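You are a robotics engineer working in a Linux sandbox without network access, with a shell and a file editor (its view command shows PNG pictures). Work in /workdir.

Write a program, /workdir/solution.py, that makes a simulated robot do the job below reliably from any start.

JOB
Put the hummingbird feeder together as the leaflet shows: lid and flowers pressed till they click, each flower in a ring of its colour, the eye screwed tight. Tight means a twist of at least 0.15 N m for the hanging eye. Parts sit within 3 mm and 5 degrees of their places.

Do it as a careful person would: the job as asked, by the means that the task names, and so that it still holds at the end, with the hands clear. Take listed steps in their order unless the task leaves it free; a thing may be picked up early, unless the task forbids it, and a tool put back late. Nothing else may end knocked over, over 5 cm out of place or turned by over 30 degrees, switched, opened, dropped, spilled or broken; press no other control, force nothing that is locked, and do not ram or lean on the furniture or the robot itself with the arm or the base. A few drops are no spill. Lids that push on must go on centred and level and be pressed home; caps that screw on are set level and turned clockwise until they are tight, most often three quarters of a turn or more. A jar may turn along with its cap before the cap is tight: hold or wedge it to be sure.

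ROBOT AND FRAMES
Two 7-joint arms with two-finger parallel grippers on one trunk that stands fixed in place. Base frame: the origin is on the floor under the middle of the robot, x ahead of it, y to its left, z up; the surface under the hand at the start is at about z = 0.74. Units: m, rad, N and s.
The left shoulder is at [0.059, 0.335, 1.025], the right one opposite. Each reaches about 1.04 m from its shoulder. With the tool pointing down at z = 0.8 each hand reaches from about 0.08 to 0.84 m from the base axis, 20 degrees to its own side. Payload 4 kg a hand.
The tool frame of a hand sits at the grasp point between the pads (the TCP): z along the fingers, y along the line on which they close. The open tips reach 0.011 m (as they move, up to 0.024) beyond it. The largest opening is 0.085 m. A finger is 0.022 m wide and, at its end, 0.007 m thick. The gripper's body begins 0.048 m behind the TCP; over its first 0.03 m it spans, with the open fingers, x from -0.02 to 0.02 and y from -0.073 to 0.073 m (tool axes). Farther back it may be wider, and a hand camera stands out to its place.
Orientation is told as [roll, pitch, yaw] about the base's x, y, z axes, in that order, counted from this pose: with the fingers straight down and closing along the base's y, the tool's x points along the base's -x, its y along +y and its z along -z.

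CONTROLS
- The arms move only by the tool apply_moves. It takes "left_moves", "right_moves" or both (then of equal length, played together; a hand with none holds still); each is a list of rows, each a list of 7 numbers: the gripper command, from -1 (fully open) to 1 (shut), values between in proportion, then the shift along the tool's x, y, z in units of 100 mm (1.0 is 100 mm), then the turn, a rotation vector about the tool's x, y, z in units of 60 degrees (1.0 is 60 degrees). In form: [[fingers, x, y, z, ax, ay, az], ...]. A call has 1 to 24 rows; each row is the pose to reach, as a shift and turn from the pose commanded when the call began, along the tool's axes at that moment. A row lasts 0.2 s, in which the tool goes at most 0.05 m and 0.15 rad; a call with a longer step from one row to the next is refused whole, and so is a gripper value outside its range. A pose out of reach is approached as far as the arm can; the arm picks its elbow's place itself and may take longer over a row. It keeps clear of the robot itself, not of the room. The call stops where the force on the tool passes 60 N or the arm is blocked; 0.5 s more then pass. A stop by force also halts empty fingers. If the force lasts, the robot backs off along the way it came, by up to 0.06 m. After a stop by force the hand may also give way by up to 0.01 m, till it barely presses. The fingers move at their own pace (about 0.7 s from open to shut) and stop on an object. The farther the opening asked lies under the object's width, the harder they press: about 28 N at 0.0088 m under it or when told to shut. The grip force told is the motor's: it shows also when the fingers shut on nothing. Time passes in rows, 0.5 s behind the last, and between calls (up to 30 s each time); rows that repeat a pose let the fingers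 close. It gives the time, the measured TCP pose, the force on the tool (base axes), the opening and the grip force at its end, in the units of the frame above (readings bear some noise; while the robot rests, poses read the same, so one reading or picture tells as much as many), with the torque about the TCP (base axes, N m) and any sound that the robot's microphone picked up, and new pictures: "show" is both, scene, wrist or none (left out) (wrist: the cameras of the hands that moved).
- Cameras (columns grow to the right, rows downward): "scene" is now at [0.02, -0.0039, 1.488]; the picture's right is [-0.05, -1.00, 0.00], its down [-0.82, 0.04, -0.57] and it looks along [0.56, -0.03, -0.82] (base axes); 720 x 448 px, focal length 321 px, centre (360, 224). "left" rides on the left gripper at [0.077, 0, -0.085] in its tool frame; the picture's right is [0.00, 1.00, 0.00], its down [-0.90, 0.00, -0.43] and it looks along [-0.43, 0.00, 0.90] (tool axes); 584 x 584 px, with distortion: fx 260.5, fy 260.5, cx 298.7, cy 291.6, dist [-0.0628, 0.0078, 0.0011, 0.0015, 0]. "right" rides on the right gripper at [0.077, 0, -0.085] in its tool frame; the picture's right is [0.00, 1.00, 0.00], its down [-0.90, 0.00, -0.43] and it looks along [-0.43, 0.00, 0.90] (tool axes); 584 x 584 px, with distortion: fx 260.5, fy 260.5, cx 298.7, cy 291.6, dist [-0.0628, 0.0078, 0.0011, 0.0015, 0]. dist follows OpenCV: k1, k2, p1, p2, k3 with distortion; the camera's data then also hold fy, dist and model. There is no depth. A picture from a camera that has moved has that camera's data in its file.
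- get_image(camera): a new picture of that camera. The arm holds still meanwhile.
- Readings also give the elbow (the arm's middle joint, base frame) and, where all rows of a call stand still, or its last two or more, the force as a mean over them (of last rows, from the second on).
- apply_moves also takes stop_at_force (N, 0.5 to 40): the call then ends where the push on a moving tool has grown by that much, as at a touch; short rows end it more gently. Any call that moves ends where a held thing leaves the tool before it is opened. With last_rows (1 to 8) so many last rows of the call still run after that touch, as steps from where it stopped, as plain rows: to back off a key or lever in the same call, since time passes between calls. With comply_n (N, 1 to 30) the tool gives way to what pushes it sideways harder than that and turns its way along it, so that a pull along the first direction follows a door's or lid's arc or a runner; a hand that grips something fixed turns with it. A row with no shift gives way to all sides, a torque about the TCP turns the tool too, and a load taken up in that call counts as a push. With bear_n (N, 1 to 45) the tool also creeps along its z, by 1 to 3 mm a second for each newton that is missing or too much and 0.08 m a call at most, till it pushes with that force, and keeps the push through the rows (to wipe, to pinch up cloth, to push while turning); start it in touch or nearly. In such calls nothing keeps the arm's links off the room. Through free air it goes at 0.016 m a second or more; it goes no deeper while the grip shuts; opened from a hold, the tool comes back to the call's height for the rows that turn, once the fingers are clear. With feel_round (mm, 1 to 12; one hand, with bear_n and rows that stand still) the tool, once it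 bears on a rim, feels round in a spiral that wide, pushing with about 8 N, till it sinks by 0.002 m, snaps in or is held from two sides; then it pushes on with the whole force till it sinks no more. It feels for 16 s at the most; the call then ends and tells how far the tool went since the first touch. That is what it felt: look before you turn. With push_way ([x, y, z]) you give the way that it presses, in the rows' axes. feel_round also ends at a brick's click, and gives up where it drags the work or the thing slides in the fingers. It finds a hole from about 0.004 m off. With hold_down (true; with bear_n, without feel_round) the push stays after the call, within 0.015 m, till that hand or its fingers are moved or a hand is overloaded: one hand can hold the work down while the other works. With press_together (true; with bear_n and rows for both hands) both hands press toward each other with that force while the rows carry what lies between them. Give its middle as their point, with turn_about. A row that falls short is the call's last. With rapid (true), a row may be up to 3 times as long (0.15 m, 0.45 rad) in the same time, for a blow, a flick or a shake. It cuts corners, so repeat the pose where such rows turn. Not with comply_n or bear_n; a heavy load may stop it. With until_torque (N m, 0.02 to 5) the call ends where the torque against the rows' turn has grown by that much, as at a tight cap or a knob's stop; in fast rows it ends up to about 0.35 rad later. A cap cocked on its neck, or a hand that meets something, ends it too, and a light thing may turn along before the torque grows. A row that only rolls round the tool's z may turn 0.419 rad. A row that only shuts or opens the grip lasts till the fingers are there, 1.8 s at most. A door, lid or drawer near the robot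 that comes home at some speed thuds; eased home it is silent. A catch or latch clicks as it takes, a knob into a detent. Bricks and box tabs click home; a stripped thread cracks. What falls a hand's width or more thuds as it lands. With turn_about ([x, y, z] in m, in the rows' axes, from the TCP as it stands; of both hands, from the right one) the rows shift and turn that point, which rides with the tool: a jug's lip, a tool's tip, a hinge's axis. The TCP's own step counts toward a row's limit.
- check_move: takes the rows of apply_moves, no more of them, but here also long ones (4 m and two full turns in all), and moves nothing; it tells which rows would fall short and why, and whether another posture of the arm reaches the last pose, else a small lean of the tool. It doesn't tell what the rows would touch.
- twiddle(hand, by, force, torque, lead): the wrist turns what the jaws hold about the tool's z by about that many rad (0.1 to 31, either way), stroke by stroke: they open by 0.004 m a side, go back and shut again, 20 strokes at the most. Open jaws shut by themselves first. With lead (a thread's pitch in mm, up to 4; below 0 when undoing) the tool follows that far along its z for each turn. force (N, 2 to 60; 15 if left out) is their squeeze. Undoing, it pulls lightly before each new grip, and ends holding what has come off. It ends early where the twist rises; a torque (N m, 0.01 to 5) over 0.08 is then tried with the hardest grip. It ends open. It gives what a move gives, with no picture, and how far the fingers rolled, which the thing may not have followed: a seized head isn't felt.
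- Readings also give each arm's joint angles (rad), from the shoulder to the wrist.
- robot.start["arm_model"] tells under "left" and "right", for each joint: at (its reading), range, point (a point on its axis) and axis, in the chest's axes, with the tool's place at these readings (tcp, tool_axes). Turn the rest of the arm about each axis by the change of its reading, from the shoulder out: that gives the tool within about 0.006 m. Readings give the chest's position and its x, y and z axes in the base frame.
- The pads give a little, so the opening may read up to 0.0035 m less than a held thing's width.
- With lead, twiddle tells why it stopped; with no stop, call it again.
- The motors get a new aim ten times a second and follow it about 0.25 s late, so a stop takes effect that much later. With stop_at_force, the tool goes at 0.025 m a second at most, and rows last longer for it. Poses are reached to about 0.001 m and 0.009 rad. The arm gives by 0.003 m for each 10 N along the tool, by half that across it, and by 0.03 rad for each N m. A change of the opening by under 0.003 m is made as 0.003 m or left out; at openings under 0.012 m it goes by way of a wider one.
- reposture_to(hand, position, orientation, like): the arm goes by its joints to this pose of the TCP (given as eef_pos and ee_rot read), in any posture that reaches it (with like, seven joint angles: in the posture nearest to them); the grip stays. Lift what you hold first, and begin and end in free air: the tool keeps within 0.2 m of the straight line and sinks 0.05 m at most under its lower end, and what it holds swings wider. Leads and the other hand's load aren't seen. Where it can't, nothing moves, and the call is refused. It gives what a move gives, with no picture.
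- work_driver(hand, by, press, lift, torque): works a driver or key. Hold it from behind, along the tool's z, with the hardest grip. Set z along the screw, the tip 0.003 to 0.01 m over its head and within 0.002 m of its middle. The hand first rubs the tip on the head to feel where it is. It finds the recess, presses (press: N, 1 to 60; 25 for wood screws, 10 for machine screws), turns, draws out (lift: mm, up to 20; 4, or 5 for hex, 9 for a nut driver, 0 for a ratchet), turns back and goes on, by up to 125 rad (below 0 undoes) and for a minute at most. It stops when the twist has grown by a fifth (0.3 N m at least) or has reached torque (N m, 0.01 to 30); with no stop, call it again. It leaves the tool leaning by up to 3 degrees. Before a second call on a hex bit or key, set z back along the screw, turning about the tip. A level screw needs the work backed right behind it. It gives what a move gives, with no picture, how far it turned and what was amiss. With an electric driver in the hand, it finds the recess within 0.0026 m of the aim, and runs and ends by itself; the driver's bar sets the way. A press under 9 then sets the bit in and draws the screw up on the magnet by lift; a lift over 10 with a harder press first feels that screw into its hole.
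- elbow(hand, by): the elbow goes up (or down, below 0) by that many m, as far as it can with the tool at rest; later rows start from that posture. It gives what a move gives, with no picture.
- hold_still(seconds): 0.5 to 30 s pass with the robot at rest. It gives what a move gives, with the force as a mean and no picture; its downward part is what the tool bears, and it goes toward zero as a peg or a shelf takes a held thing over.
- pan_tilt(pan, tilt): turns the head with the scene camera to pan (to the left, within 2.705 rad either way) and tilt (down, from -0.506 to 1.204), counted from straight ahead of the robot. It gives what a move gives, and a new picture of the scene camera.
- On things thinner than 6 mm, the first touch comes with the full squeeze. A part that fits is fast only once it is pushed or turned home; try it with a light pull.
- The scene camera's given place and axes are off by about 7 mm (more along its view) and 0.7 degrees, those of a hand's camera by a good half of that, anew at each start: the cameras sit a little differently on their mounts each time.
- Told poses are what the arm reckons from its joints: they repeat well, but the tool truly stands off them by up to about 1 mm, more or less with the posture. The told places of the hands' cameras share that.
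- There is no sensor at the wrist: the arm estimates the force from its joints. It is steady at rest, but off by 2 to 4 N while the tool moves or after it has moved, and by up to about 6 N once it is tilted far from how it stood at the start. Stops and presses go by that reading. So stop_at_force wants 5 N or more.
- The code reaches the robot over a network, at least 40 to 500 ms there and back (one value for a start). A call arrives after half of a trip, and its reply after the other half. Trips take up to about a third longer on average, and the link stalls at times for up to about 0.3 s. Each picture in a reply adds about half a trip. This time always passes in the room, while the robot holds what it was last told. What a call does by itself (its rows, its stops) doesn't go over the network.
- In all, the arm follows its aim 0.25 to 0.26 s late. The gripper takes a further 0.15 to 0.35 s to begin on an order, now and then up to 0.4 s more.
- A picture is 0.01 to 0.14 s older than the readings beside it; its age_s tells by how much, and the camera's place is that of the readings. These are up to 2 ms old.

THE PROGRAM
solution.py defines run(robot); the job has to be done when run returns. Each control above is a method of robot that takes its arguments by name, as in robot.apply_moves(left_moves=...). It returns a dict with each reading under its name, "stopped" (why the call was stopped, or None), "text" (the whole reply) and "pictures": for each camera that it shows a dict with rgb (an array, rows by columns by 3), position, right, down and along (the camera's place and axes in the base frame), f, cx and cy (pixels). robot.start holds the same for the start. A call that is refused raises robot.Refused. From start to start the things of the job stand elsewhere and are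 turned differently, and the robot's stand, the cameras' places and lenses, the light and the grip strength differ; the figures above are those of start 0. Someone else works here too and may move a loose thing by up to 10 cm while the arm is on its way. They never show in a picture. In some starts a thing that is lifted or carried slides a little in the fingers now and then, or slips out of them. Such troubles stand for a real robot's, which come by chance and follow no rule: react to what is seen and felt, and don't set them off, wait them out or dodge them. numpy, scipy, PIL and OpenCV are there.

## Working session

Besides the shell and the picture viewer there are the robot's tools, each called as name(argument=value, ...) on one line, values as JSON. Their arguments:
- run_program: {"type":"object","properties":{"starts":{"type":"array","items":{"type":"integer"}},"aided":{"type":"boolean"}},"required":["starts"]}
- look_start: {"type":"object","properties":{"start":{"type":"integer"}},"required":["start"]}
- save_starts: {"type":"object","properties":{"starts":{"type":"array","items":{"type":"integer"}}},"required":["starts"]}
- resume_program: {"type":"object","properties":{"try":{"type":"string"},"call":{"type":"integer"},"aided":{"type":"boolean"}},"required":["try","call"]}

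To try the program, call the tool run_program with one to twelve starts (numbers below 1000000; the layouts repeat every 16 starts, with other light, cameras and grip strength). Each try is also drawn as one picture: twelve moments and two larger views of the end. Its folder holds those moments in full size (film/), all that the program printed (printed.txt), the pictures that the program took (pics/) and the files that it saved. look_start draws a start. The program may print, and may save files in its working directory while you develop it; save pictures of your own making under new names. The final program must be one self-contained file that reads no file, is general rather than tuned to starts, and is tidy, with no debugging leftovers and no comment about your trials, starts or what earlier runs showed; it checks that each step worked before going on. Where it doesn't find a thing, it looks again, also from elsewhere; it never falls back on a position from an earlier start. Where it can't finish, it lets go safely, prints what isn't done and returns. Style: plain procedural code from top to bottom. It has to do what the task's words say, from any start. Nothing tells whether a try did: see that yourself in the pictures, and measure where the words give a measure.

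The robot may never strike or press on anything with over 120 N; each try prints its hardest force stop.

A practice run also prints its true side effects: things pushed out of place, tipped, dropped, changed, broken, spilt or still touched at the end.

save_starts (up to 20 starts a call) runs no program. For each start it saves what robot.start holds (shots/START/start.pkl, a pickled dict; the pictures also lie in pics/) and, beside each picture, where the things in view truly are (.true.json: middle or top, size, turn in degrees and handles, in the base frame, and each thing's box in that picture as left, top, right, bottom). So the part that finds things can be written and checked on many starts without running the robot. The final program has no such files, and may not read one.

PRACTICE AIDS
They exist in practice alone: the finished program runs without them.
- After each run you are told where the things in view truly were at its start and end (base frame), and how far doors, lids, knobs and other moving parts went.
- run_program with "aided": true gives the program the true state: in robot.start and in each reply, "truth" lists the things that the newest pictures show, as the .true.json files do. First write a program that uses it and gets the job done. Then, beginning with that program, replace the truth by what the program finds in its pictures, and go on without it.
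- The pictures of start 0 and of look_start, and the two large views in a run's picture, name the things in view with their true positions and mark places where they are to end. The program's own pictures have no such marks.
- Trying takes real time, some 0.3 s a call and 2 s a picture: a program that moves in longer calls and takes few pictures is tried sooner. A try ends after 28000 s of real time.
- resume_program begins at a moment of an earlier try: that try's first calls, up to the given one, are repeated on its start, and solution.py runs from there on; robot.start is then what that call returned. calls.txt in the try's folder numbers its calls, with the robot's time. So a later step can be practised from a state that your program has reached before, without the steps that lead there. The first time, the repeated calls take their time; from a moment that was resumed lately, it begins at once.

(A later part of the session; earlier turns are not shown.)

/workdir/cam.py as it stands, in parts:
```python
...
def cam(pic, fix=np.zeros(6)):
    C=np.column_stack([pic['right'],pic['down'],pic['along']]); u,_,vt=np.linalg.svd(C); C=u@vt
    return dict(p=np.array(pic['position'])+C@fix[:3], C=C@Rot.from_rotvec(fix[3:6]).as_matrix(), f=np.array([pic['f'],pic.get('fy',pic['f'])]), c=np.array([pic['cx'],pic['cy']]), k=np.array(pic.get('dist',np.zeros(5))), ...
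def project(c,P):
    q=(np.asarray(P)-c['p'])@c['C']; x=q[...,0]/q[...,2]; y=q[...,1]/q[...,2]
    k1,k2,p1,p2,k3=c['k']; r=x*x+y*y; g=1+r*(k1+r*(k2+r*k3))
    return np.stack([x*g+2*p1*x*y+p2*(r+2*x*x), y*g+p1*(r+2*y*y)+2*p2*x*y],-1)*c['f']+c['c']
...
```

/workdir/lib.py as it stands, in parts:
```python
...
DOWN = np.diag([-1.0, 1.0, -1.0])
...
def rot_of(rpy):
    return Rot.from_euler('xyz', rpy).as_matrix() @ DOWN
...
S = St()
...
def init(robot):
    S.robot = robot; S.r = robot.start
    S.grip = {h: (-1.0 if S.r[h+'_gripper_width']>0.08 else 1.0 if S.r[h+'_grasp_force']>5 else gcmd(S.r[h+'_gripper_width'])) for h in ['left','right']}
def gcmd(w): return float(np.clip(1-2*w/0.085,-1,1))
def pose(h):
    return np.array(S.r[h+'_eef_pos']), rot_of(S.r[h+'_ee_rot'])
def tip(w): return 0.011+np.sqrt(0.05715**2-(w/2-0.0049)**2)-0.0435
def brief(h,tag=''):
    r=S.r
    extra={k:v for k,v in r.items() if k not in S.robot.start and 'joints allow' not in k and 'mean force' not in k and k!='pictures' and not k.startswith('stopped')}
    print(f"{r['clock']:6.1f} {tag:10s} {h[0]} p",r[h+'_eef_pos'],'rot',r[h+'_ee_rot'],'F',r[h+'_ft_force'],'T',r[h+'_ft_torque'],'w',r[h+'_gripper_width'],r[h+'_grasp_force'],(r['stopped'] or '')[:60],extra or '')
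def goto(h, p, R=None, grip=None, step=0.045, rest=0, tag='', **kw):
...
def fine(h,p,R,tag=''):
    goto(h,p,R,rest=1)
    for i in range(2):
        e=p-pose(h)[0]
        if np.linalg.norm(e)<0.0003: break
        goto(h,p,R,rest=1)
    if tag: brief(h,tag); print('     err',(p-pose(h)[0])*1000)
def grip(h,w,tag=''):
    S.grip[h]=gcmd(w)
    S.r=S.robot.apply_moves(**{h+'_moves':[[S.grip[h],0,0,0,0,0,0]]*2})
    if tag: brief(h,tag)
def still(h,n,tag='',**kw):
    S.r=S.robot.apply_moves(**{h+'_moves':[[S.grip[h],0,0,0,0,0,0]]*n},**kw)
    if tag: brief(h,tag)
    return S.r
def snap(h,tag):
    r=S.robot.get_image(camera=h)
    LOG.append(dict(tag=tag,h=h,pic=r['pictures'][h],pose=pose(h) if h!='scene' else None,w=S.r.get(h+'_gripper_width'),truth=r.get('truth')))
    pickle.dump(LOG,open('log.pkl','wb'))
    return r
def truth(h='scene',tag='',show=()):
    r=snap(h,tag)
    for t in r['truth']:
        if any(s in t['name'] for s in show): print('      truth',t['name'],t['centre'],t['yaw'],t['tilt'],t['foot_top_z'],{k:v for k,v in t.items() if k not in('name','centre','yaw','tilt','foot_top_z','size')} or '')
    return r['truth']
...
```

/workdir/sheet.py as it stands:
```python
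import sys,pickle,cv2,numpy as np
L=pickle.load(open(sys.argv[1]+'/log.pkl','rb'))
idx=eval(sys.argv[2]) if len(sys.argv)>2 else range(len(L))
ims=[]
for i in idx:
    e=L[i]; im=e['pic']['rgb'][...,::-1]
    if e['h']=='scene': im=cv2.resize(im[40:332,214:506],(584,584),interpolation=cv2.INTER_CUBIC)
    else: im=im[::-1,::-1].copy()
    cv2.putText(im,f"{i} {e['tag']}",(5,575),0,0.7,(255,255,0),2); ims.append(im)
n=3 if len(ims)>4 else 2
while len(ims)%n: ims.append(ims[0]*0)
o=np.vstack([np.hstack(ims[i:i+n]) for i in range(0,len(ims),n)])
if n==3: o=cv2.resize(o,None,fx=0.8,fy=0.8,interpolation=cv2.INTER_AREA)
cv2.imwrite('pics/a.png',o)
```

View /workdir/pics/a.png

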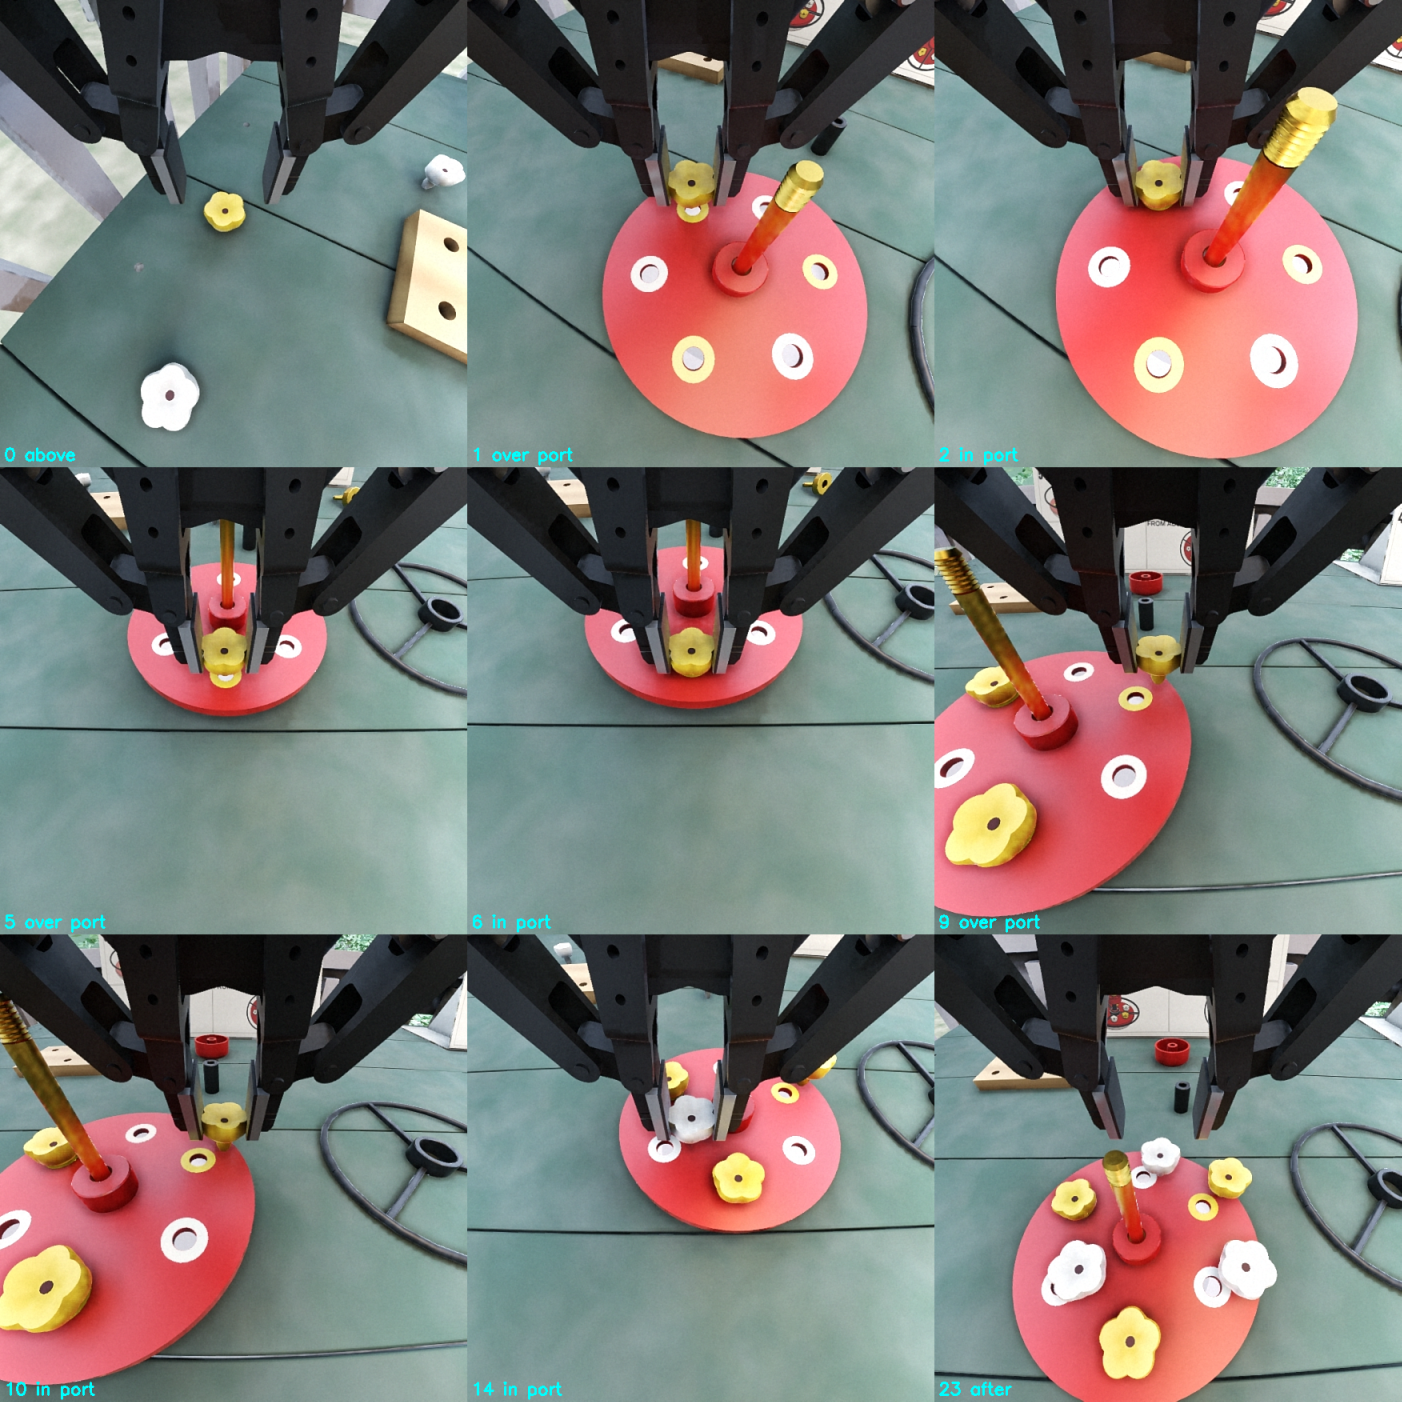

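```bash
cd /workdir; grep -n -i -E "heard|snap|click" runs/008_start11/printed.txt | cut -c1-300; sed -n '7p;21p' runs/008_start11/printed.txt; sed -n 40,75p runs/008_start11/calls.txt
```

```text
  77.0 down       l p [0.4653, 0.0207, 0.8017] rot [0.005, -0.002, 0.499] F [-0.9, 0.4, 0.1] T [0.06, -0.08, 0.14] w 0.0261 41.5 stopped in row 10 (left hand): the force on the tool changed 
 107.4 down       l p [0.3891, -0.0205, 0.8022] rot [0.007, 0.003, -0.002] F [-0.9, 1.0, 0.3] T [-0.11, -0.11, 0.08] w 0.0255 42.0 stopped in row 10 (left hand): the force on the tool changed 
40 50.4 s apply_moves
41 51.8 s apply_moves
42 55.4 s apply_moves
43 57.7 s apply_moves
44 58.8 s apply_moves
45 60.0 s apply_moves
46 60.2 s get_image
47 61.4 s apply_moves
48 62.5 s apply_moves
49 63.7 s apply_moves
50 65.5 s apply_moves
51 67.7 s apply_moves
52 71.2 s apply_moves
53 72.7 s apply_moves
54 73.8 s apply_moves
55 74.0 s get_image
56 77.0 s apply_moves
57 77.2 s get_image
58 78.7 s apply_moves
59 79.9 s apply_moves
60 81.3 s apply_moves
61 83.2 s apply_moves
62 84.1 s apply_moves
63 84.3 s get_image
64 85.5 s apply_moves
65 87.8 s apply_moves
66 89.3 s apply_moves
67 90.4 s apply_moves
68 91.5 s apply_moves
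69 91.9 s get_image
70 93.2 s apply_moves
71 94.3 s apply_moves
72 95.4 s apply_moves
73 97.1 s apply_moves
74 98.6 s apply_moves
75 100.5 s apply_moves
```

```bash
cd /workdir; cat > solution.py <<'EOF'
exec(open('/workdir/lib.py').read())
def run(robot):
    init(robot)
    h='left'
    print(S.r['text'][:300])
    R=rot_of([0,0,0.5])
    for k in range(10):
        goto(h,pose(h)[0]-0.001*Z,R,rest=2,tag='press')
        if 'heard' in S.r or S.r[h+'_ft_force'][2]>36: break
    truth(h,'pressed',['flower','dish'])
    goto(h,pose(h)[0]+0.012*Z,R,step=0.002,rest=2,tag='pull')
    truth(h,'pulled',['flower','dish'])
EOF
```

```text
(no output)
```

resume_program(try="runs/008_start11", call=60, aided=true)

```text
start 11: the program ran to its end; ended at 87 s after 5 calls; force stops 0; side effects: hum lid is still touched; hum flower0 is still touched; picture: runs/009_start11/film.png
truly, at the start (base frame, m): feeder dish middle [0.438, -0.022, 0.8], turned -72.0 degrees; perch ring middle [0.489, -0.25, 0.746], turned 99.0 degrees; spacer tube middle [0.613, -0.049, 0.757], turned 5.0 degrees; ant moat middle [0.747, -0.043, 0.752], turned 101.0 degrees; red feeder lid middle [0.506, 0.19, 0.752], turned 179.0 degrees; yellow feeder flower middle [0.678, 0.372, 0.752], turned 70.0 degrees; white feeder flower middle [0.575, 0.346, 0.752], turned -176.0 degrees; yellow feeder flower middle [0.617, 0.0, 0.752], turned -55.0 degrees; white feeder flower middle [0.802, 0.231, 0.752], turned -22.0 degrees; yellow feeder flower middle [0.688, 0.058, 0.752], turned 65.0 degrees; white feeder flower middle [0.677, -0.001, 0.752], turned 152.0 degrees; hanging eye middle [0.763, -0.218, 0.749], turned 105.0 degrees; flower rack middle [0.71, 0.17, 0.748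], turned -90.0 degrees; thumb nut middle [0.6, -0.5, 0.747], turned -90.0 degrees; lamp crown middle [0.5, -0.525, 0.776], turned -90.0 degrees
truly, at the end (base frame, m): feeder dish middle [0.439, -0.022, 0.804], turned -72.0 degrees; perch ring middle [0.489, -0.25, 0.746], turned 99.0 degrees; spacer tube middle [0.613, -0.049, 0.757], turned 5.0 degrees; ant moat middle [0.747, -0.043, 0.752], turned 101.0 degrees; red feeder lid middle [0.439, -0.021, 0.782], turned 179.0 degrees; yellow feeder flower middle [0.465, 0.022, 0.781], turned 70.0 degrees; white feeder flower middle [0.575, 0.346, 0.752], turned -176.0 degrees; yellow feeder flower middle [0.617, 0.0, 0.752], turned -55.0 degrees; white feeder flower middle [0.802, 0.231, 0.752], turned -22.0 degrees; yellow feeder flower middle [0.688, 0.058, 0.752], turned 65.0 degrees; white feeder flower middle [0.677, -0.001, 0.752], turned 152.0 degrees; hanging eye middle [0.763, -0.218, 0.749], turned 105.0 degrees; flower rack middle [0.71, 0.17, 0.748], turned -90.0 degrees; lamp crown middle [0.5, -0.525, 0.776], turned -90.0 degrees; thumb nut middle [0.6, -0.5, 0.747], turned -90.0 degrees; thumb nut middle [0.6, -0.57, 0.747], turned -90.0 degrees
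clock: 81.3
left_eef_pos: [0.4656, 0.0203, 0.8012]
left_ee_rot: [-0.004, 0.0, 0.499]
left_ft_force: [-2.1, 0.6, 9.2]
left_mean force: [-2.17, 0.58, 9.17]
left_ft_torque: [0.08, -0.21, 0.2]
left_gripper_width: 0.0261
left_grasp_force: 42.0
left_joint angles: [0.311, 0.84, -0.576, 1.588, 0.553, 0.876,
  82.6 press      l p [0.4657, 0.0203, 0.8011] rot [-0.004, 0.0, 0.499] F [-2.5, 0.9, 11.1] T [0.1, -0.19, 0.19] w 0.0261 42.0  
  83.9 press      l p [0.4656, 0.0203, 0.8001] rot [0.002, 0.0, 0.499] F [-3.6, 1.9, 11.5] T [0.0, -0.21, 0.2] w 0.0261 41.2  {'heard': 'snap'}
      truth feeder dish [0.44, -0.022, 0.8] -72.0 0 [0.74, 0.86] 
      truth yellow feeder flower [0.466, 0.021, 0.777] 70.0 1 [0.764, 0.79] 
      truth white feeder flower [0.575, 0.346, 0.752] -176.0 0 [0.74, 0.765] 
      truth yellow feeder flower [0.617, 0.0, 0.752] -55.0 0 [0.74, 0.765] 
      truth white feeder flower [0.802, 0.231, 0.752] -22.0 0 [0.74, 0.765] 
      truth yellow feeder flower [0.688, 0.058, 0.752] 65.0 0 [0.74, 0.765] 
      truth white feeder flower [0.677, -0.001, 0.752] 152.0 0 [0.74, 0.765] 
      truth flower rack [0.71, 0.17, 0.748] -90.0 0 [0.74, 0.756] 
  86.8 pull       l p [0.4646, 0.0207, 0.8048] rot [0.012, 0.003, 0.501] F [-0.7, -1.0, -3.2] T [0.47, -0.17, 0.0] w 0.0261 41.6  
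      truth feeder dish [0.439, -0.022, 0.804] -72.0 1 [0.742, 0.866] 
      truth yellow feeder flower [0.465, 0.022, 0.781] 70.0 2 [0.768, 0.794] 
      truth white feeder flower [0.575, 0.346, 0.752] -176.0 0 [0.74, 0.765] 
      truth yellow feeder flower [0.617, 0.0, 0.752] -55.0 0 [0.74, 0.765] 
      truth white feeder flower [0.802, 0.231, 0.752] -22.0 0 [0.74, 0.765] 
      truth yellow feeder flower [0.688, 0.058, 0.752] 65.0 0 [0.74, 0.765] 
      truth white feeder flower [0.677, -0.001, 0.752] 152.0 0 [0.74, 0.765] 
      truth flower rack [0.71, 0.17, 0.748] -90.0 0 [0.74, 0.756]
```

```bash
cd /workdir; cat > solution.py <<'EOF'
exec(open('/workdir/lib.py').read())
def put(h,src,zg,w,pitch,yaw,yaw2,zbottom,name):
    dish=np.array([0.4388,-0.022,0])
    R=rot_of([0,pitch,yaw]); R2=rot_of([0,pitch,yaw2])
    g=np.array([src[0],src[1],zg]); off=np.array([0,0,tip(w)-0.007])
    p=pose(h)[0]
    goto(h,[p[0],p[1],0.95],grip=gcmd(w+0.018))
    goto(h,g-R@off+0.14*Z,R)
    goto(h,g-R@off+0.03*Z,R,rest=1)
    snap(h,'above')
    fine(h,g-R@off,R,'at')
    grip(h,0,'shut')
    goto(h,g-R@off+0.15*Z,R,tag='lift')
    t=dish+(0.865+zg-0.74)*Z
    goto(h,t-R2@off+0.03*Z,R2)
    fine(h,t-R2@off,R2,'over')
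    truth(h,'over',[name,'dish'])
    goto(h,t-R2@off-0.02*Z,R2,step=0.002,stop_at_force=6,tag='thread')
    if S.r['stopped']:
        still(h,3,'feel',bear_n=8,feel_round=4,push_way=[float(x) for x in R2.T@-Z])
        print(S.r['text'][-600:])
    truth(h,'thread',[name,'dish'])
    p=pose(h)[0]
    goto(h,[p[0],p[1],(t-R2@off)[2]-0.865+zbottom-0.003],R2,step=0.005,stop_at_force=6,tag='down')
    truth(h,'down',[name,'dish'])
    grip(h,w+0.012,'open')
    goto(h,[*pose(h)[0][:2],0.93],R2)
    truth(h,'after',[name,'dish'])
def run(robot):
    init(robot)
    goto('left',[0.5,0.2,0.95],DOWN,grip=gcmd(0.04))
    R=Rot.from_euler('z',1.57).as_matrix()@rot_of([0,-1.13,0])
    goto('right',[0.5,-0.2,1.05],rot_of([0,0,0.0]))
    goto('right',[0.5,-0.05,1.02],rot_of([1.35,0,0]),tag='side')
    snap('right','gripper side')
    goto('left',[0.5,0.2,0.95],rot_of([0,0,1.57]),rest=1)
    snap('right','gripper front')
    goto('left',[0.4,0.5,1.0],DOWN)
    goto('right',[0.5,-0.25,1.0],DOWN)
    put('right',[0.489,-0.25],0.7505,0.038,0.52,0,-0.17,0.7765,'perch')
    put('right',[0.613,-0.049],0.765,0.018,0.45,-1.5,-1.5,0.79,'spacer')
    put('right',[0.747,-0.043],0.755,0.056,0.0,0,0,0.825,'moat')
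EOF
```

```text
(no output)
```

resume_program(try="runs/007_start11", call=40, aided=true)

```text
start 11: the program ran to its end; ended at 176 s after 73 calls; force stops 0; side effects: none; picture: runs/010_start11/film.png
truly, at the start (base frame, m): feeder dish middle [0.438, -0.022, 0.8], turned -72.0 degrees; perch ring middle [0.489, -0.25, 0.746], turned 99.0 degrees; spacer tube middle [0.613, -0.049, 0.757], turned 5.0 degrees; ant moat middle [0.747, -0.043, 0.752], turned 101.0 degrees; red feeder lid middle [0.506, 0.19, 0.752], turned 179.0 degrees; yellow feeder flower middle [0.678, 0.372, 0.752], turned 70.0 degrees; white feeder flower middle [0.575, 0.346, 0.752], turned -176.0 degrees; yellow feeder flower middle [0.617, 0.0, 0.752], turned -55.0 degrees; white feeder flower middle [0.802, 0.231, 0.752], turned -22.0 degrees; yellow feeder flower middle [0.688, 0.058, 0.752], turned 65.0 degrees; white feeder flower middle [0.677, -0.001, 0.752], turned 152.0 degrees; hanging eye middle [0.763, -0.218, 0.749], turned 105.0 degrees; flower rack middle [0.71, 0.17, 0.748], turned -90.0 degrees; thumb nut middle [0.6, -0.5, 0.747], turned -90.0 degrees; lamp crown middle [0.5, -0.525, 0.776], turned -90.0 degrees
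truly, at the end (base frame, m): feeder dish middle [0.434, -0.024, 0.8], turned -69.0 degrees; perch ring middle [0.433, -0.024, 0.782], turned 91.0 degrees; spacer tube middle [0.434, -0.024, 0.808], turned 7.0 degrees; ant moat middle [0.747, -0.031, 0.752], turned 101.0 degrees; red feeder lid middle [0.434, -0.024, 0.778], turned -179.0 degrees; yellow feeder flower middle [0.678, 0.372, 0.752], turned 70.0 degrees; white feeder flower middle [0.575, 0.346, 0.752], turned -176.0 degrees; yellow feeder flower middle [0.617, 0.0, 0.752], turned -55.0 degrees; white feeder flower middle [0.802, 0.231, 0.752], turned -22.0 degrees; yellow feeder flower middle [0.688, 0.058, 0.752], turned 65.0 degrees; white feeder flower middle [0.677, -0.001, 0.752], turned 152.0 degrees; hanging eye middle [0.763, -0.218, 0.749], turned 105.0 degrees; flower rack middle [0.71, 0.17, 0.748], turned -90.0 degrees
he shoulder); short by 0.022 m and 0.035 rad)'}
     err [  9.8      1.8    -19.0266]
 142.7 shut       r p [0.737, -0.0447, 0.788] rot [0.014, -0.005, -0.024] F [0.6, 0.3, -1.7] T [0.0, 0.29, 0.01] w 0.0 31.7  
 143.8 lift       r p [0.737, -0.0458, 0.8091] rot [0.012, -0.014, -0.024] F [-0.1, 0.1, -2.4] T [0.12, 0.18, -0.12] w 0.0 31.3  {'right hand out of reach, approached as far as the arm can': 'row 1 (row 1: joint 4 at its end (1 is at the shoulder); short by 0.022 m and 0.017 rad)'}
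 150.4 over       r p [0.4384, -0.0222, 0.893] rot [0.002, -0.002, 0.005] F [-1.1, 0.8, -3.6] T [-0.02, 0.04, 0.07] w 0.0 31.5  
     err [ 0.4     0.2    -0.2266]
      truth feeder dish [0.437, -0.022, 0.8] -72.0 0 [0.74, 0.86] 
      truth ant moat [0.747, -0.031, 0.752] 101.0 0 [0.74, 0.764] 
 152.9 thread     r p [0.4379, -0.0216, 0.8839] rot [0.002, -0.002, 0.005] F [0.5, -0.8, -1.7] T [0.3, 0.31, 0.05] w 0.0 31.6 stopped in row 7 (right hand): the force on the tool changed 
 170.2 feel       r p [0.4344, -0.0263, 0.8839] rot [0.0, -0.004, -0.002] F [1.4, -2.1, 6.6] T [0.4, 0.5, -0.08] w 0.0 31.6  {'the right tool went since the first touch': [-0.0038, -0.0047, 0.0]}
4344, -0.0263, 0.8839]
right_ee_rot: [0.0, -0.004, -0.002]
right_ft_force: [1.4, -2.1, 6.6]
right_mean force: [0.4, -0.53, 5.32]
right_ft_torque: [0.4, 0.5, -0.08]
right_gripper_width: 0.0
right_grasp_force: 31.6
right_joint angles: [0.244, 0.691, -0.714, 1.611, 0.511, 1.031, 2.026]
right_elbow: [0.3191, -0.2721, 1.3519]
right joints allow a turn about the tool's z of: [6.283, -1.571]
the right tool went since the first touch: [-0.0038, -0.0047, 0.0]
chest position: [-0.0001, -0.0002, 1.0248]
chest axes: [[1.0, 0.0, 0.0001], [0.0, 1.0, 0.0], [-0.0001, 0.0, 1.0]]
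head pan, tilt: [-0.148, 0.958]
      truth feeder dish [0.434, -0.024, 0.8] -69.0 0 [0.74, 0.86] 
      truth ant moat [0.747, -0.031, 0.752] 101.0 0 [0.74, 0.764] 
 171.7 down       r p [0.4343, -0.0265, 0.8839] rot [-0.003, 0.002, -0.002] F [3.2, -0.3, -2.2] T [0.18, 0.48, -0.09] w 0.0 31.5 stopped in row 2 (right hand): the force on the tool changed 
      truth feeder dish [0.434, -0.024, 0.8] -69.0 0 [0.74, 0.86] 
      truth ant moat [0.747, -0.031, 0.752] 101.0 0 [0.74, 0.764] 
 174.1 open       r p [0.4334, -0.0272, 0.8837] rot [-0.003, 0.002, 0.0] F [1.5, 0.3, -2.8] T [0.18, 0.37, -0.04] w 0.0679 0.1  
      truth feeder dish [0.434, -0.024, 0.8] -69.0 0 [0.74, 0.86] 
      truth ant moat [0.747, -0.031, 0.752] 101.0 0 [0.74, 0.764]
```

```bash
cd /workdir; grep -v -E "^(left|right|chest|head|clock)" runs/010_start11/printed.txt | cut -c1-260 | head -48;  python3 sheet.py runs/010_start11 "[0,1,2,3,5,7,8,9,10]"
```

```text
  58.4 side       r p [0.4996, -0.0496, 1.0185] rot [1.351, 0.004, 0.0] F [0.7, -1.8, -1.7] T [0.74, 0.2, 0.34] w 0.0853 0.0  
  76.9 at         r p [0.4972, -0.2507, 0.7646] rot [0.0, 0.518, 0.002] F [-2.5, 0.8, -2.5] T [0.04, -0.17, 0.25] w 0.0563 0.1  
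     err [-0.3079  0.7    -0.3161]
  78.6 shut       r p [0.4973, -0.2509, 0.7654] rot [-0.002, 0.524, 0.0] F [-2.0, 0.0, 0.9] T [-0.03, -0.1, 0.12] w 0.0383 41.0  
  80.1 lift       r p [0.4961, -0.2499, 0.9133] rot [0.0, 0.518, -0.002] F [-3.1, 1.1, -1.2] T [-0.05, -0.08, 0.26] w 0.0383 41.2  
  86.8 over       r p [0.4471, -0.0234, 0.889] rot [0.0, 0.529, -0.175] F [-0.8, -1.2, -2.5] T [0.32, 0.22, 0.11] w 0.0383 41.4  
     err [-0.5217  0.0648  0.2839]
      truth feeder dish [0.439, -0.022, 0.8] -72.0 0 [0.74, 0.86] 
      truth perch ring [0.439, -0.022, 0.87] 89.0 0 [0.862, 0.878] 
  89.9 thread     r p [0.4461, -0.0229, 0.8697] rot [0.0, 0.52, -0.166] F [-2.0, 0.9, -3.1] T [-0.09, 0.09, 0.2] w 0.0383 41.1  
      truth feeder dish [0.439, -0.022, 0.8] -72.0 0 [0.74, 0.86] 
      truth perch ring [0.438, -0.021, 0.851] 89.0 0 [0.843, 0.859] 
  94.3 down       r p [0.4462, -0.0232, 0.8014] rot [0.0, 0.52, -0.174] F [-2.1, 1.4, -2.2] T [-0.21, 0.06, 0.31] w 0.0383 40.9 stopped in row 15 (right hand): the force on the tool change 
      truth feeder dish [0.439, -0.022, 0.8] -72.0 0 [0.74, 0.86] 
      truth perch ring [0.438, -0.022, 0.782] 89.0 0 [0.775, 0.79] 
  96.1 open       r p [0.4462, -0.0232, 0.8014] rot [0.0, 0.52, -0.174] F [-2.1, 1.5, -2.7] T [-0.21, 0.04, 0.3] w 0.0505 0.1  
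      truth feeder dish [0.439, -0.022, 0.8] -72.0 0 [0.74, 0.86] 
      truth perch ring [0.438, -0.022, 0.782] 89.0 0 [0.775, 0.79] 
 107.1 at         r p [0.6135, -0.0564, 0.7799] rot [-0.007, 0.448, -1.497] F [2.4, -2.3, -3.3] T [0.68, 0.61, 0.25] w 0.0365 0.1  
     err [ 0.0385 -0.194   0.8603]
 108.8 shut       r p [0.6134, -0.0574, 0.78] rot [-0.004, 0.457, -1.496] F [0.7, 1.1, -3.2] T [0.28, 0.35, 0.14] w 0.018 41.8  
 110.4 lift       r p [0.6135, -0.0551, 0.931] rot [-0.004, 0.449, -1.506] F [0.9, -2.3, -3.4] T [0.64, 0.25, 0.03] w 0.018 42.1  
 115.4 over       r p [0.4395, -0.0296, 0.906] rot [0.005, 0.445, -1.496] F [1.0, 0.9, -1.9] T [0.15, 0.2, 0.16] w 0.018 42.2  
     err [-0.1615  0.006  -0.2397]
      truth feeder dish [0.439, -0.022, 0.8] -72.0 0 [0.74, 0.86] 
      truth spacer tube [0.439, -0.021, 0.884] 5.0 1 [0.866, 0.901] 
 118.9 thread     r p [0.4394, -0.0296, 0.8888] rot [0.007, 0.454, -1.494] F [2.1, -0.6, -0.5] T [0.28, 0.54, 0.27] w 0.018 42.4 stopped in row 11 (right hand): the force on the tool change 
 125.9 feel       r p [0.4365, -0.0295, 0.8298] rot [0.002, 0.459, -1.494] F [0.9, -0.1, -2.0] T [0.27, 0.29, 0.17] w 0.018 42.1 stopped in row 3 (right hand): it sank and bears again, or i {'the right tool went since the first touch': [-0.0031, 0.0002, -0.058
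 1.63]
the right tool went since the first touch: [-0.0031, 0.0002, -0.0588]
stopped in row 3 (right hand): it sank and bears again, or is held from two sides; the commanded pose is now the measured one
      truth feeder dish [0.437, -0.022, 0.8] -72.0 0 [0.74, 0.86] 
      truth spacer tube [0.436, -0.021, 0.808] 5.0 0 [0.79, 0.825] 
 127.2 down       r p [0.4366, -0.0293, 0.8299] rot [0.0, 0.454, -1.504] F [1.0, -0.9, 2.2] T [0.39, 0.43, 0.25] w 0.018 42.0  
      truth feeder dish [0.437, -0.022, 0.8] -72.0 0 [0.74, 0.86] 
      truth spacer tube [0.436, -0.021, 0.808] 4.0 0 [0.79, 0.825] 
 129.4 open       r p [0.4367, -0.0297, 0.8299] rot [-0.002, 0.451, -1.506] F [2.1, -0.5, -3.1] T [0.37, 0.44, 0.25] w 0.0296 0.1  
      truth feeder dish [0.437, -0.022, 0.8] -72.0 0 [0.74, 0.86] 
      truth spacer tube [0.436, -0.022, 0.808] 4.0 0 [0.79, 0.825] 
 140.6 at         r p [0.7372, -0.0448, 0.7868] rot [0.014, -0.005, -0.024] F [1.0, 0.0, -4.0] T [0.09, 0.32, 0.03] w 0.0745 0.2  {'right hand out of reach, approached as far as the arm can': 'row 1 (row 1: joint 4 at its end (1 is at the shoulder); short by 0
     err [  9.8      1.8    -19.0266]
 142.7 shut       r p [0.737, -0.0447, 0.788] rot [0.014, -0.005, -0.024] F [0.6, 0.3, -1.7] T [0.0, 0.29, 0.01] w 0.0 31.7  
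 143.8 lift       r p [0.737, -0.0458, 0.8091] rot [0.012, -0.014, -0.024] F [-0.1, 0.1, -2.4] T [0.12, 0.18, -0.12] w 0.0 31.3  {'right hand out of reach, approached as far as the arm can': 'row 1 (row 1: joint 4 at its end (1 is at the shoulder); short by 0.
 150.4 over       r p [0.4384, -0.0222, 0.893] rot [0.002, -0.002, 0.005] F [-1.1, 0.8, -3.6] T [-0.02, 0.04, 0.07] w 0.0 31.5  
     err [ 0.4     0.2    -0.2266]
      truth feeder dish [0.437, -0.022, 0.8] -72.0 0 [0.74, 0.86] 
      truth ant moat [0.747, -0.031, 0.752] 101.0 0 [0.74, 0.764] 
 152.9 thread     r p [0.4379, -0.0216, 0.8839] rot [0.002, -0.002, 0.005] F [0.5, -0.8, -1.7] T [0.3, 0.31, 0.05] w 0.0 31.6 stopped in row 7 (right hand): the force on the tool changed 
```

View /workdir/pics/a.png

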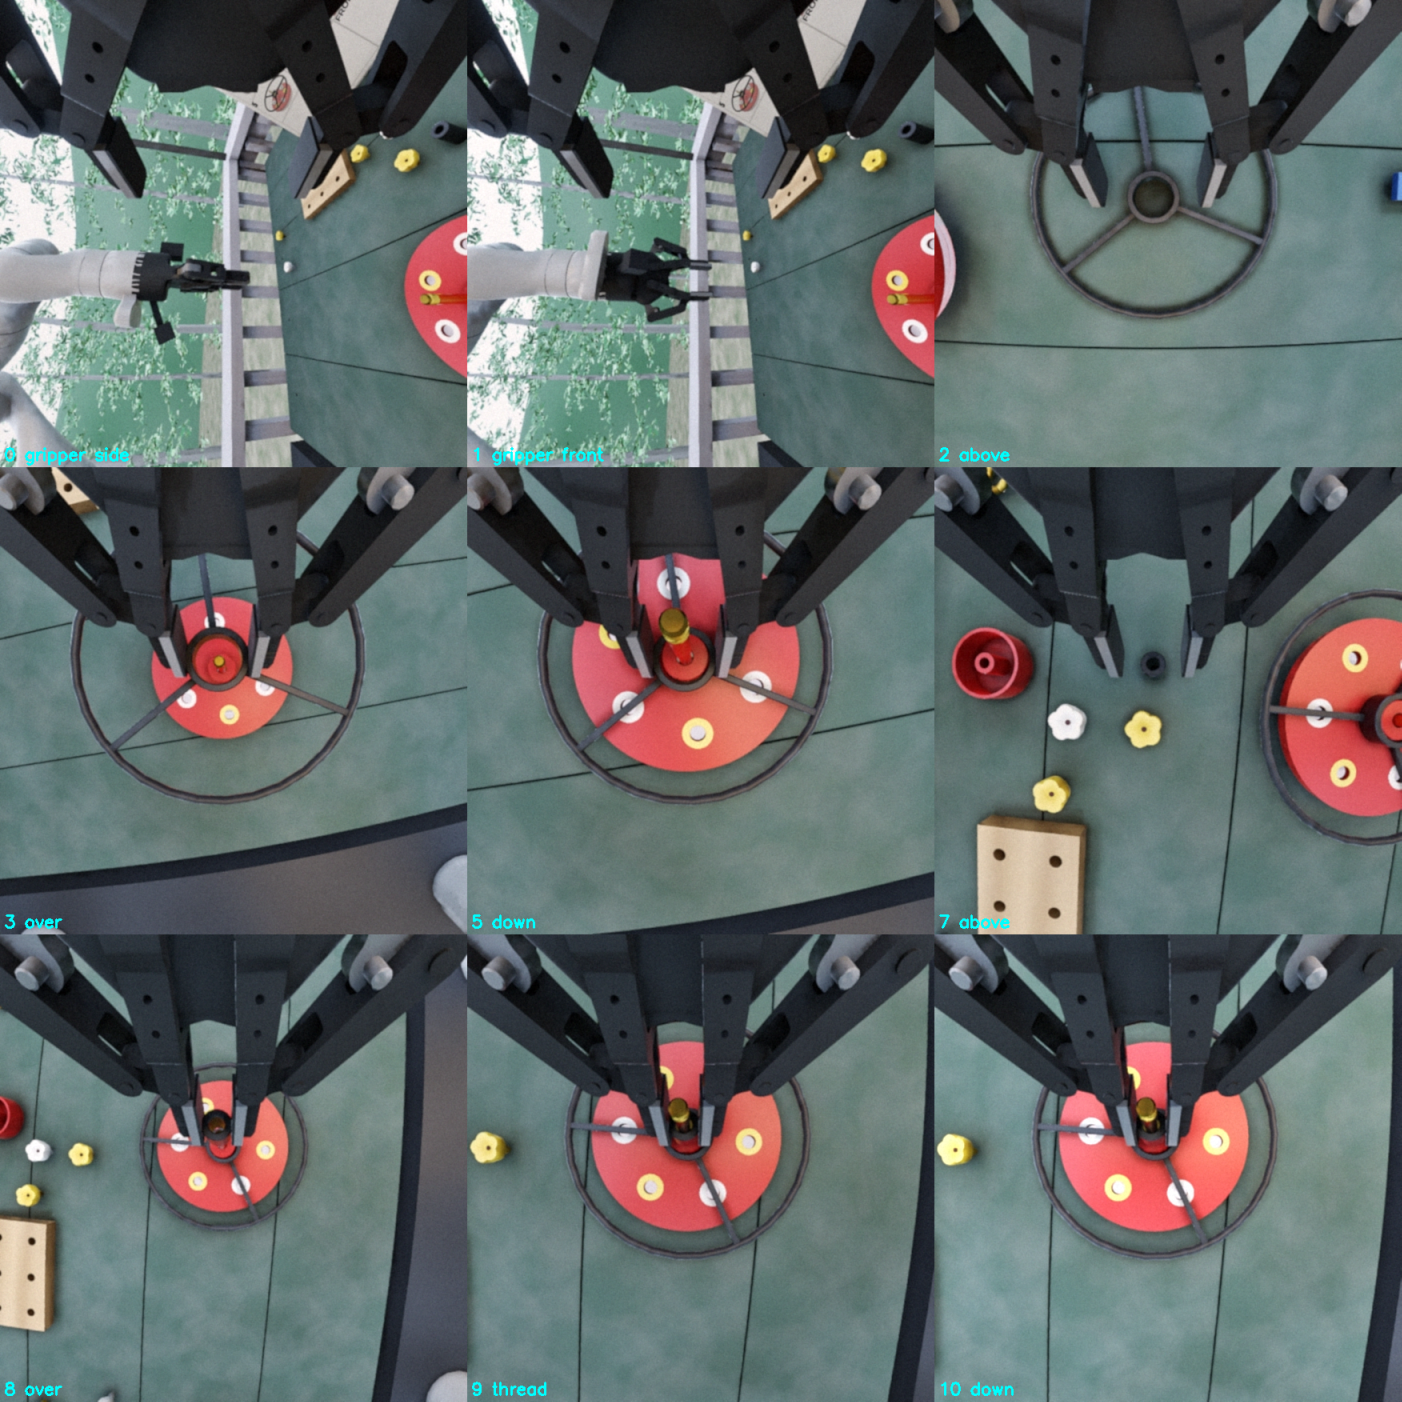

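```bash
cd /workdir; cat > /tmp/g2.py <<'EOF'
import sys; sys.path.insert(0,'/workdir')
from cam import *
L=pickle.load(open('runs/010_start11/log.pkl','rb'))
FIX={'right':np.array([-6.25,2.22,-3.21,3.92,-3.8,5.15])/1000}
ims=[]
for e in L[:2]:
    c=cam(e['pic'],FIX['right'])
    res=0.0004; gx=np.arange(-0.13,0.13,res); gz=np.arange(0.36,-0.04,-res)
    P=np.array([0.5,0.2,0.95])+gx[None,:,None]*np.array([1,0,0])+gz[:,None,None]*np.array([0,0,1])
    uv=project(c,P).astype(np.float32)
    im=cv2.remap(c['rgb'],uv[...,0],uv[...,1],cv2.INTER_CUBIC)[...,::-1].copy()
    im=(255*(im/255)**0.7).astype(np.uint8)
    for x in np.arange(-0.12,0.121,0.02):
        for z in np.arange(-0.02,0.35,0.02):
            cv2.drawMarker(im,(int((x+0.13)/res),int((0.36-z)/res)),(0,0,255) if abs(x)<1e-6 or abs(z*10-round(z*10))<1e-6 else (255,0,0),cv2.MARKER_CROSS,7)
    ims.append(im)
cv2.imwrite('pics/a.png',np.hstack(ims))
EOF
python3 /tmp/g2.py
```

```text
(no output)
```

View /workdir/pics/a.png

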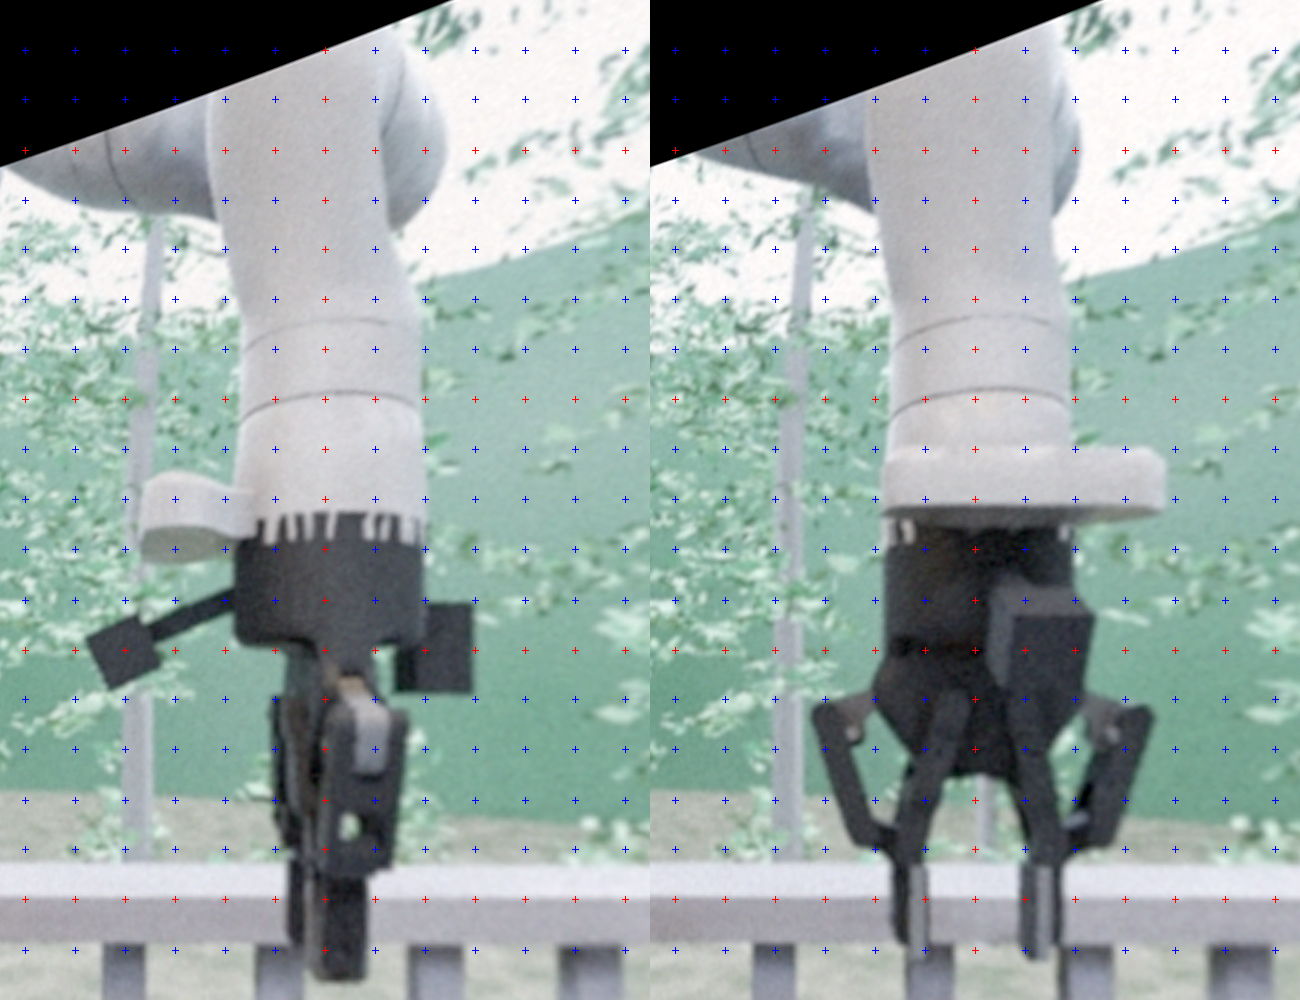

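```bash
cd /workdir; grep -n "" runs/010_start11/calls.txt | sed -n 86,96p; cat > solution.py <<'EOF'
exec(open('/workdir/lib.py').read())
def run(robot):
    init(robot)
    h='right'; w=0.056; name='moat'; src=[0.747,-0.043]; zg=0.757
    dish=np.array([0.4368,-0.022,0])
    R=rot_of([0,-0.3,0]); R2=R
    g=np.array([src[0],src[1],zg]); off=np.array([0,0,tip(w)-0.007])
    goto(h,[*pose(h)[0][:2],0.95],grip=gcmd(w+0.018))
    goto(h,g-R@off+0.14*Z,R)
    goto(h,g-R@off+0.03*Z,R,rest=1)
    snap(h,'above')
    fine(h,g-R@off,R,'at')
    grip(h,0,'shut')
    goto(h,g-R@off+0.15*Z,R,tag='lift')
    t=dish+(0.865+zg-0.74)*Z
    goto(h,t-R2@off+0.03*Z,R2)
    fine(h,t-R2@off,R2,'over')
    truth(h,'over',[name,'dish'])
    goto(h,t-R2@off-0.02*Z,R2,step=0.002,stop_at_force=6,tag='thread')
    if S.r['stopped']:
        still(h,3,'feel',bear_n=8,feel_round=4,push_way=[float(x) for x in R2.T@-Z])
    p=pose(h)[0]
    goto(h,[p[0],p[1],(t-R2@off)[2]-0.865+0.822],R2,step=0.005,stop_at_force=6,tag='down')
    truth(h,'down',[name,'dish'])
    grip(h,w+0.012,'open')
    goto(h,[*pose(h)[0][:2],0.93],R2)
    truth(h,'after',[name,'dish'])
    # eye
    hd=np.radians(15); d=np.array([np.cos(hd),np.sin(hd),0]); u=d*np.cos(np.radians(18))-Z*np.sin(np.radians(18))
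    a=np.cross(Z,d); E=np.column_stack([a,np.cross(u,a),u])
    foot=np.array([0.763,-0.218,0.749])-0.0235*u
    R=rot_of([0,-0.1,hd]); nut=foot+0.006*u
    p=nut-R@np.array([0,0,tip(0.026)-0.008])
    goto(h,p+0.14*Z,R,grip=gcmd(0.05))
    goto(h,p+0.03*Z,R,rest=1); snap(h,'above eye')
    fine(h,p,R,'at'); grip(h,0,'shut')
    p,R=pose(h)
    RE=R.T@E; pE=R.T@(foot-p)
    print(RE,pE)
    goto(h,p+0.2*Z,R,tag='lift')
    truth(h,'eye lifted',['eye'])
    th=np.radians(50); u2=np.array([0,np.sin(th),np.cos(th)]); a2=np.array([-1.,0,0]); E2=np.column_stack([a2,np.cross(u2,a2),u2])
    H=np.array([0.58,-0.0,0.93])
    R1=E2@RE.T; p1=H-R1@pE
    goto(h,p1,R1,tag='offer')
    print(S.r['right_joint angles'])
    truth(h,'offer',['eye'])
    # taker
    z=-u2; x=np.array([-1.,0,0]); R2=np.column_stack([x,np.cross(z,x),z])
    p2=H+u2*(0.022+tip(0.005))
    goto('left',p2+0.06*u2,R2,grip=gcmd(0.025),tag='taker')
    print(S.r['left_joint angles'])
    goto('left',p2+0.035*u2,R2,rest=1)
    truth('left','taker',['eye'])
    truth('scene','taker',['eye'])
    fine('left',p2,R2,'at')
    snap('left','at'); snap('right','at')
    grip('left',0,'shut'); brief('right')
    grip('right',0.045,'open'); brief('left')
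    goto('right',p1-R1[:,2]*0.08,R1)
    truth('left','taken',['eye'])
    goto('right',[0.45,-0.4,1.0],DOWN)
    goto('left',[0.437,-0.022,0.865+0.022+tip(0.005)+0.03],DOWN)
    fine('left',np.array([0.437,-0.022,0.865+0.022+tip(0.005)]),DOWN,'over')
    truth('left','over',['eye','dish'])
EOF
```

```text
86:86 126.2 s get_image
87:87 127.2 s apply_moves
88:88 127.4 s get_image
89:89 129.4 s apply_moves
90:90 130.7 s apply_moves
91:91 130.9 s get_image
92:92 132.4 s apply_moves
93:93 135.5 s apply_moves
94:94 136.7 s apply_moves
95:95 136.9 s get_image
96:96 138.3 s apply_moves
```

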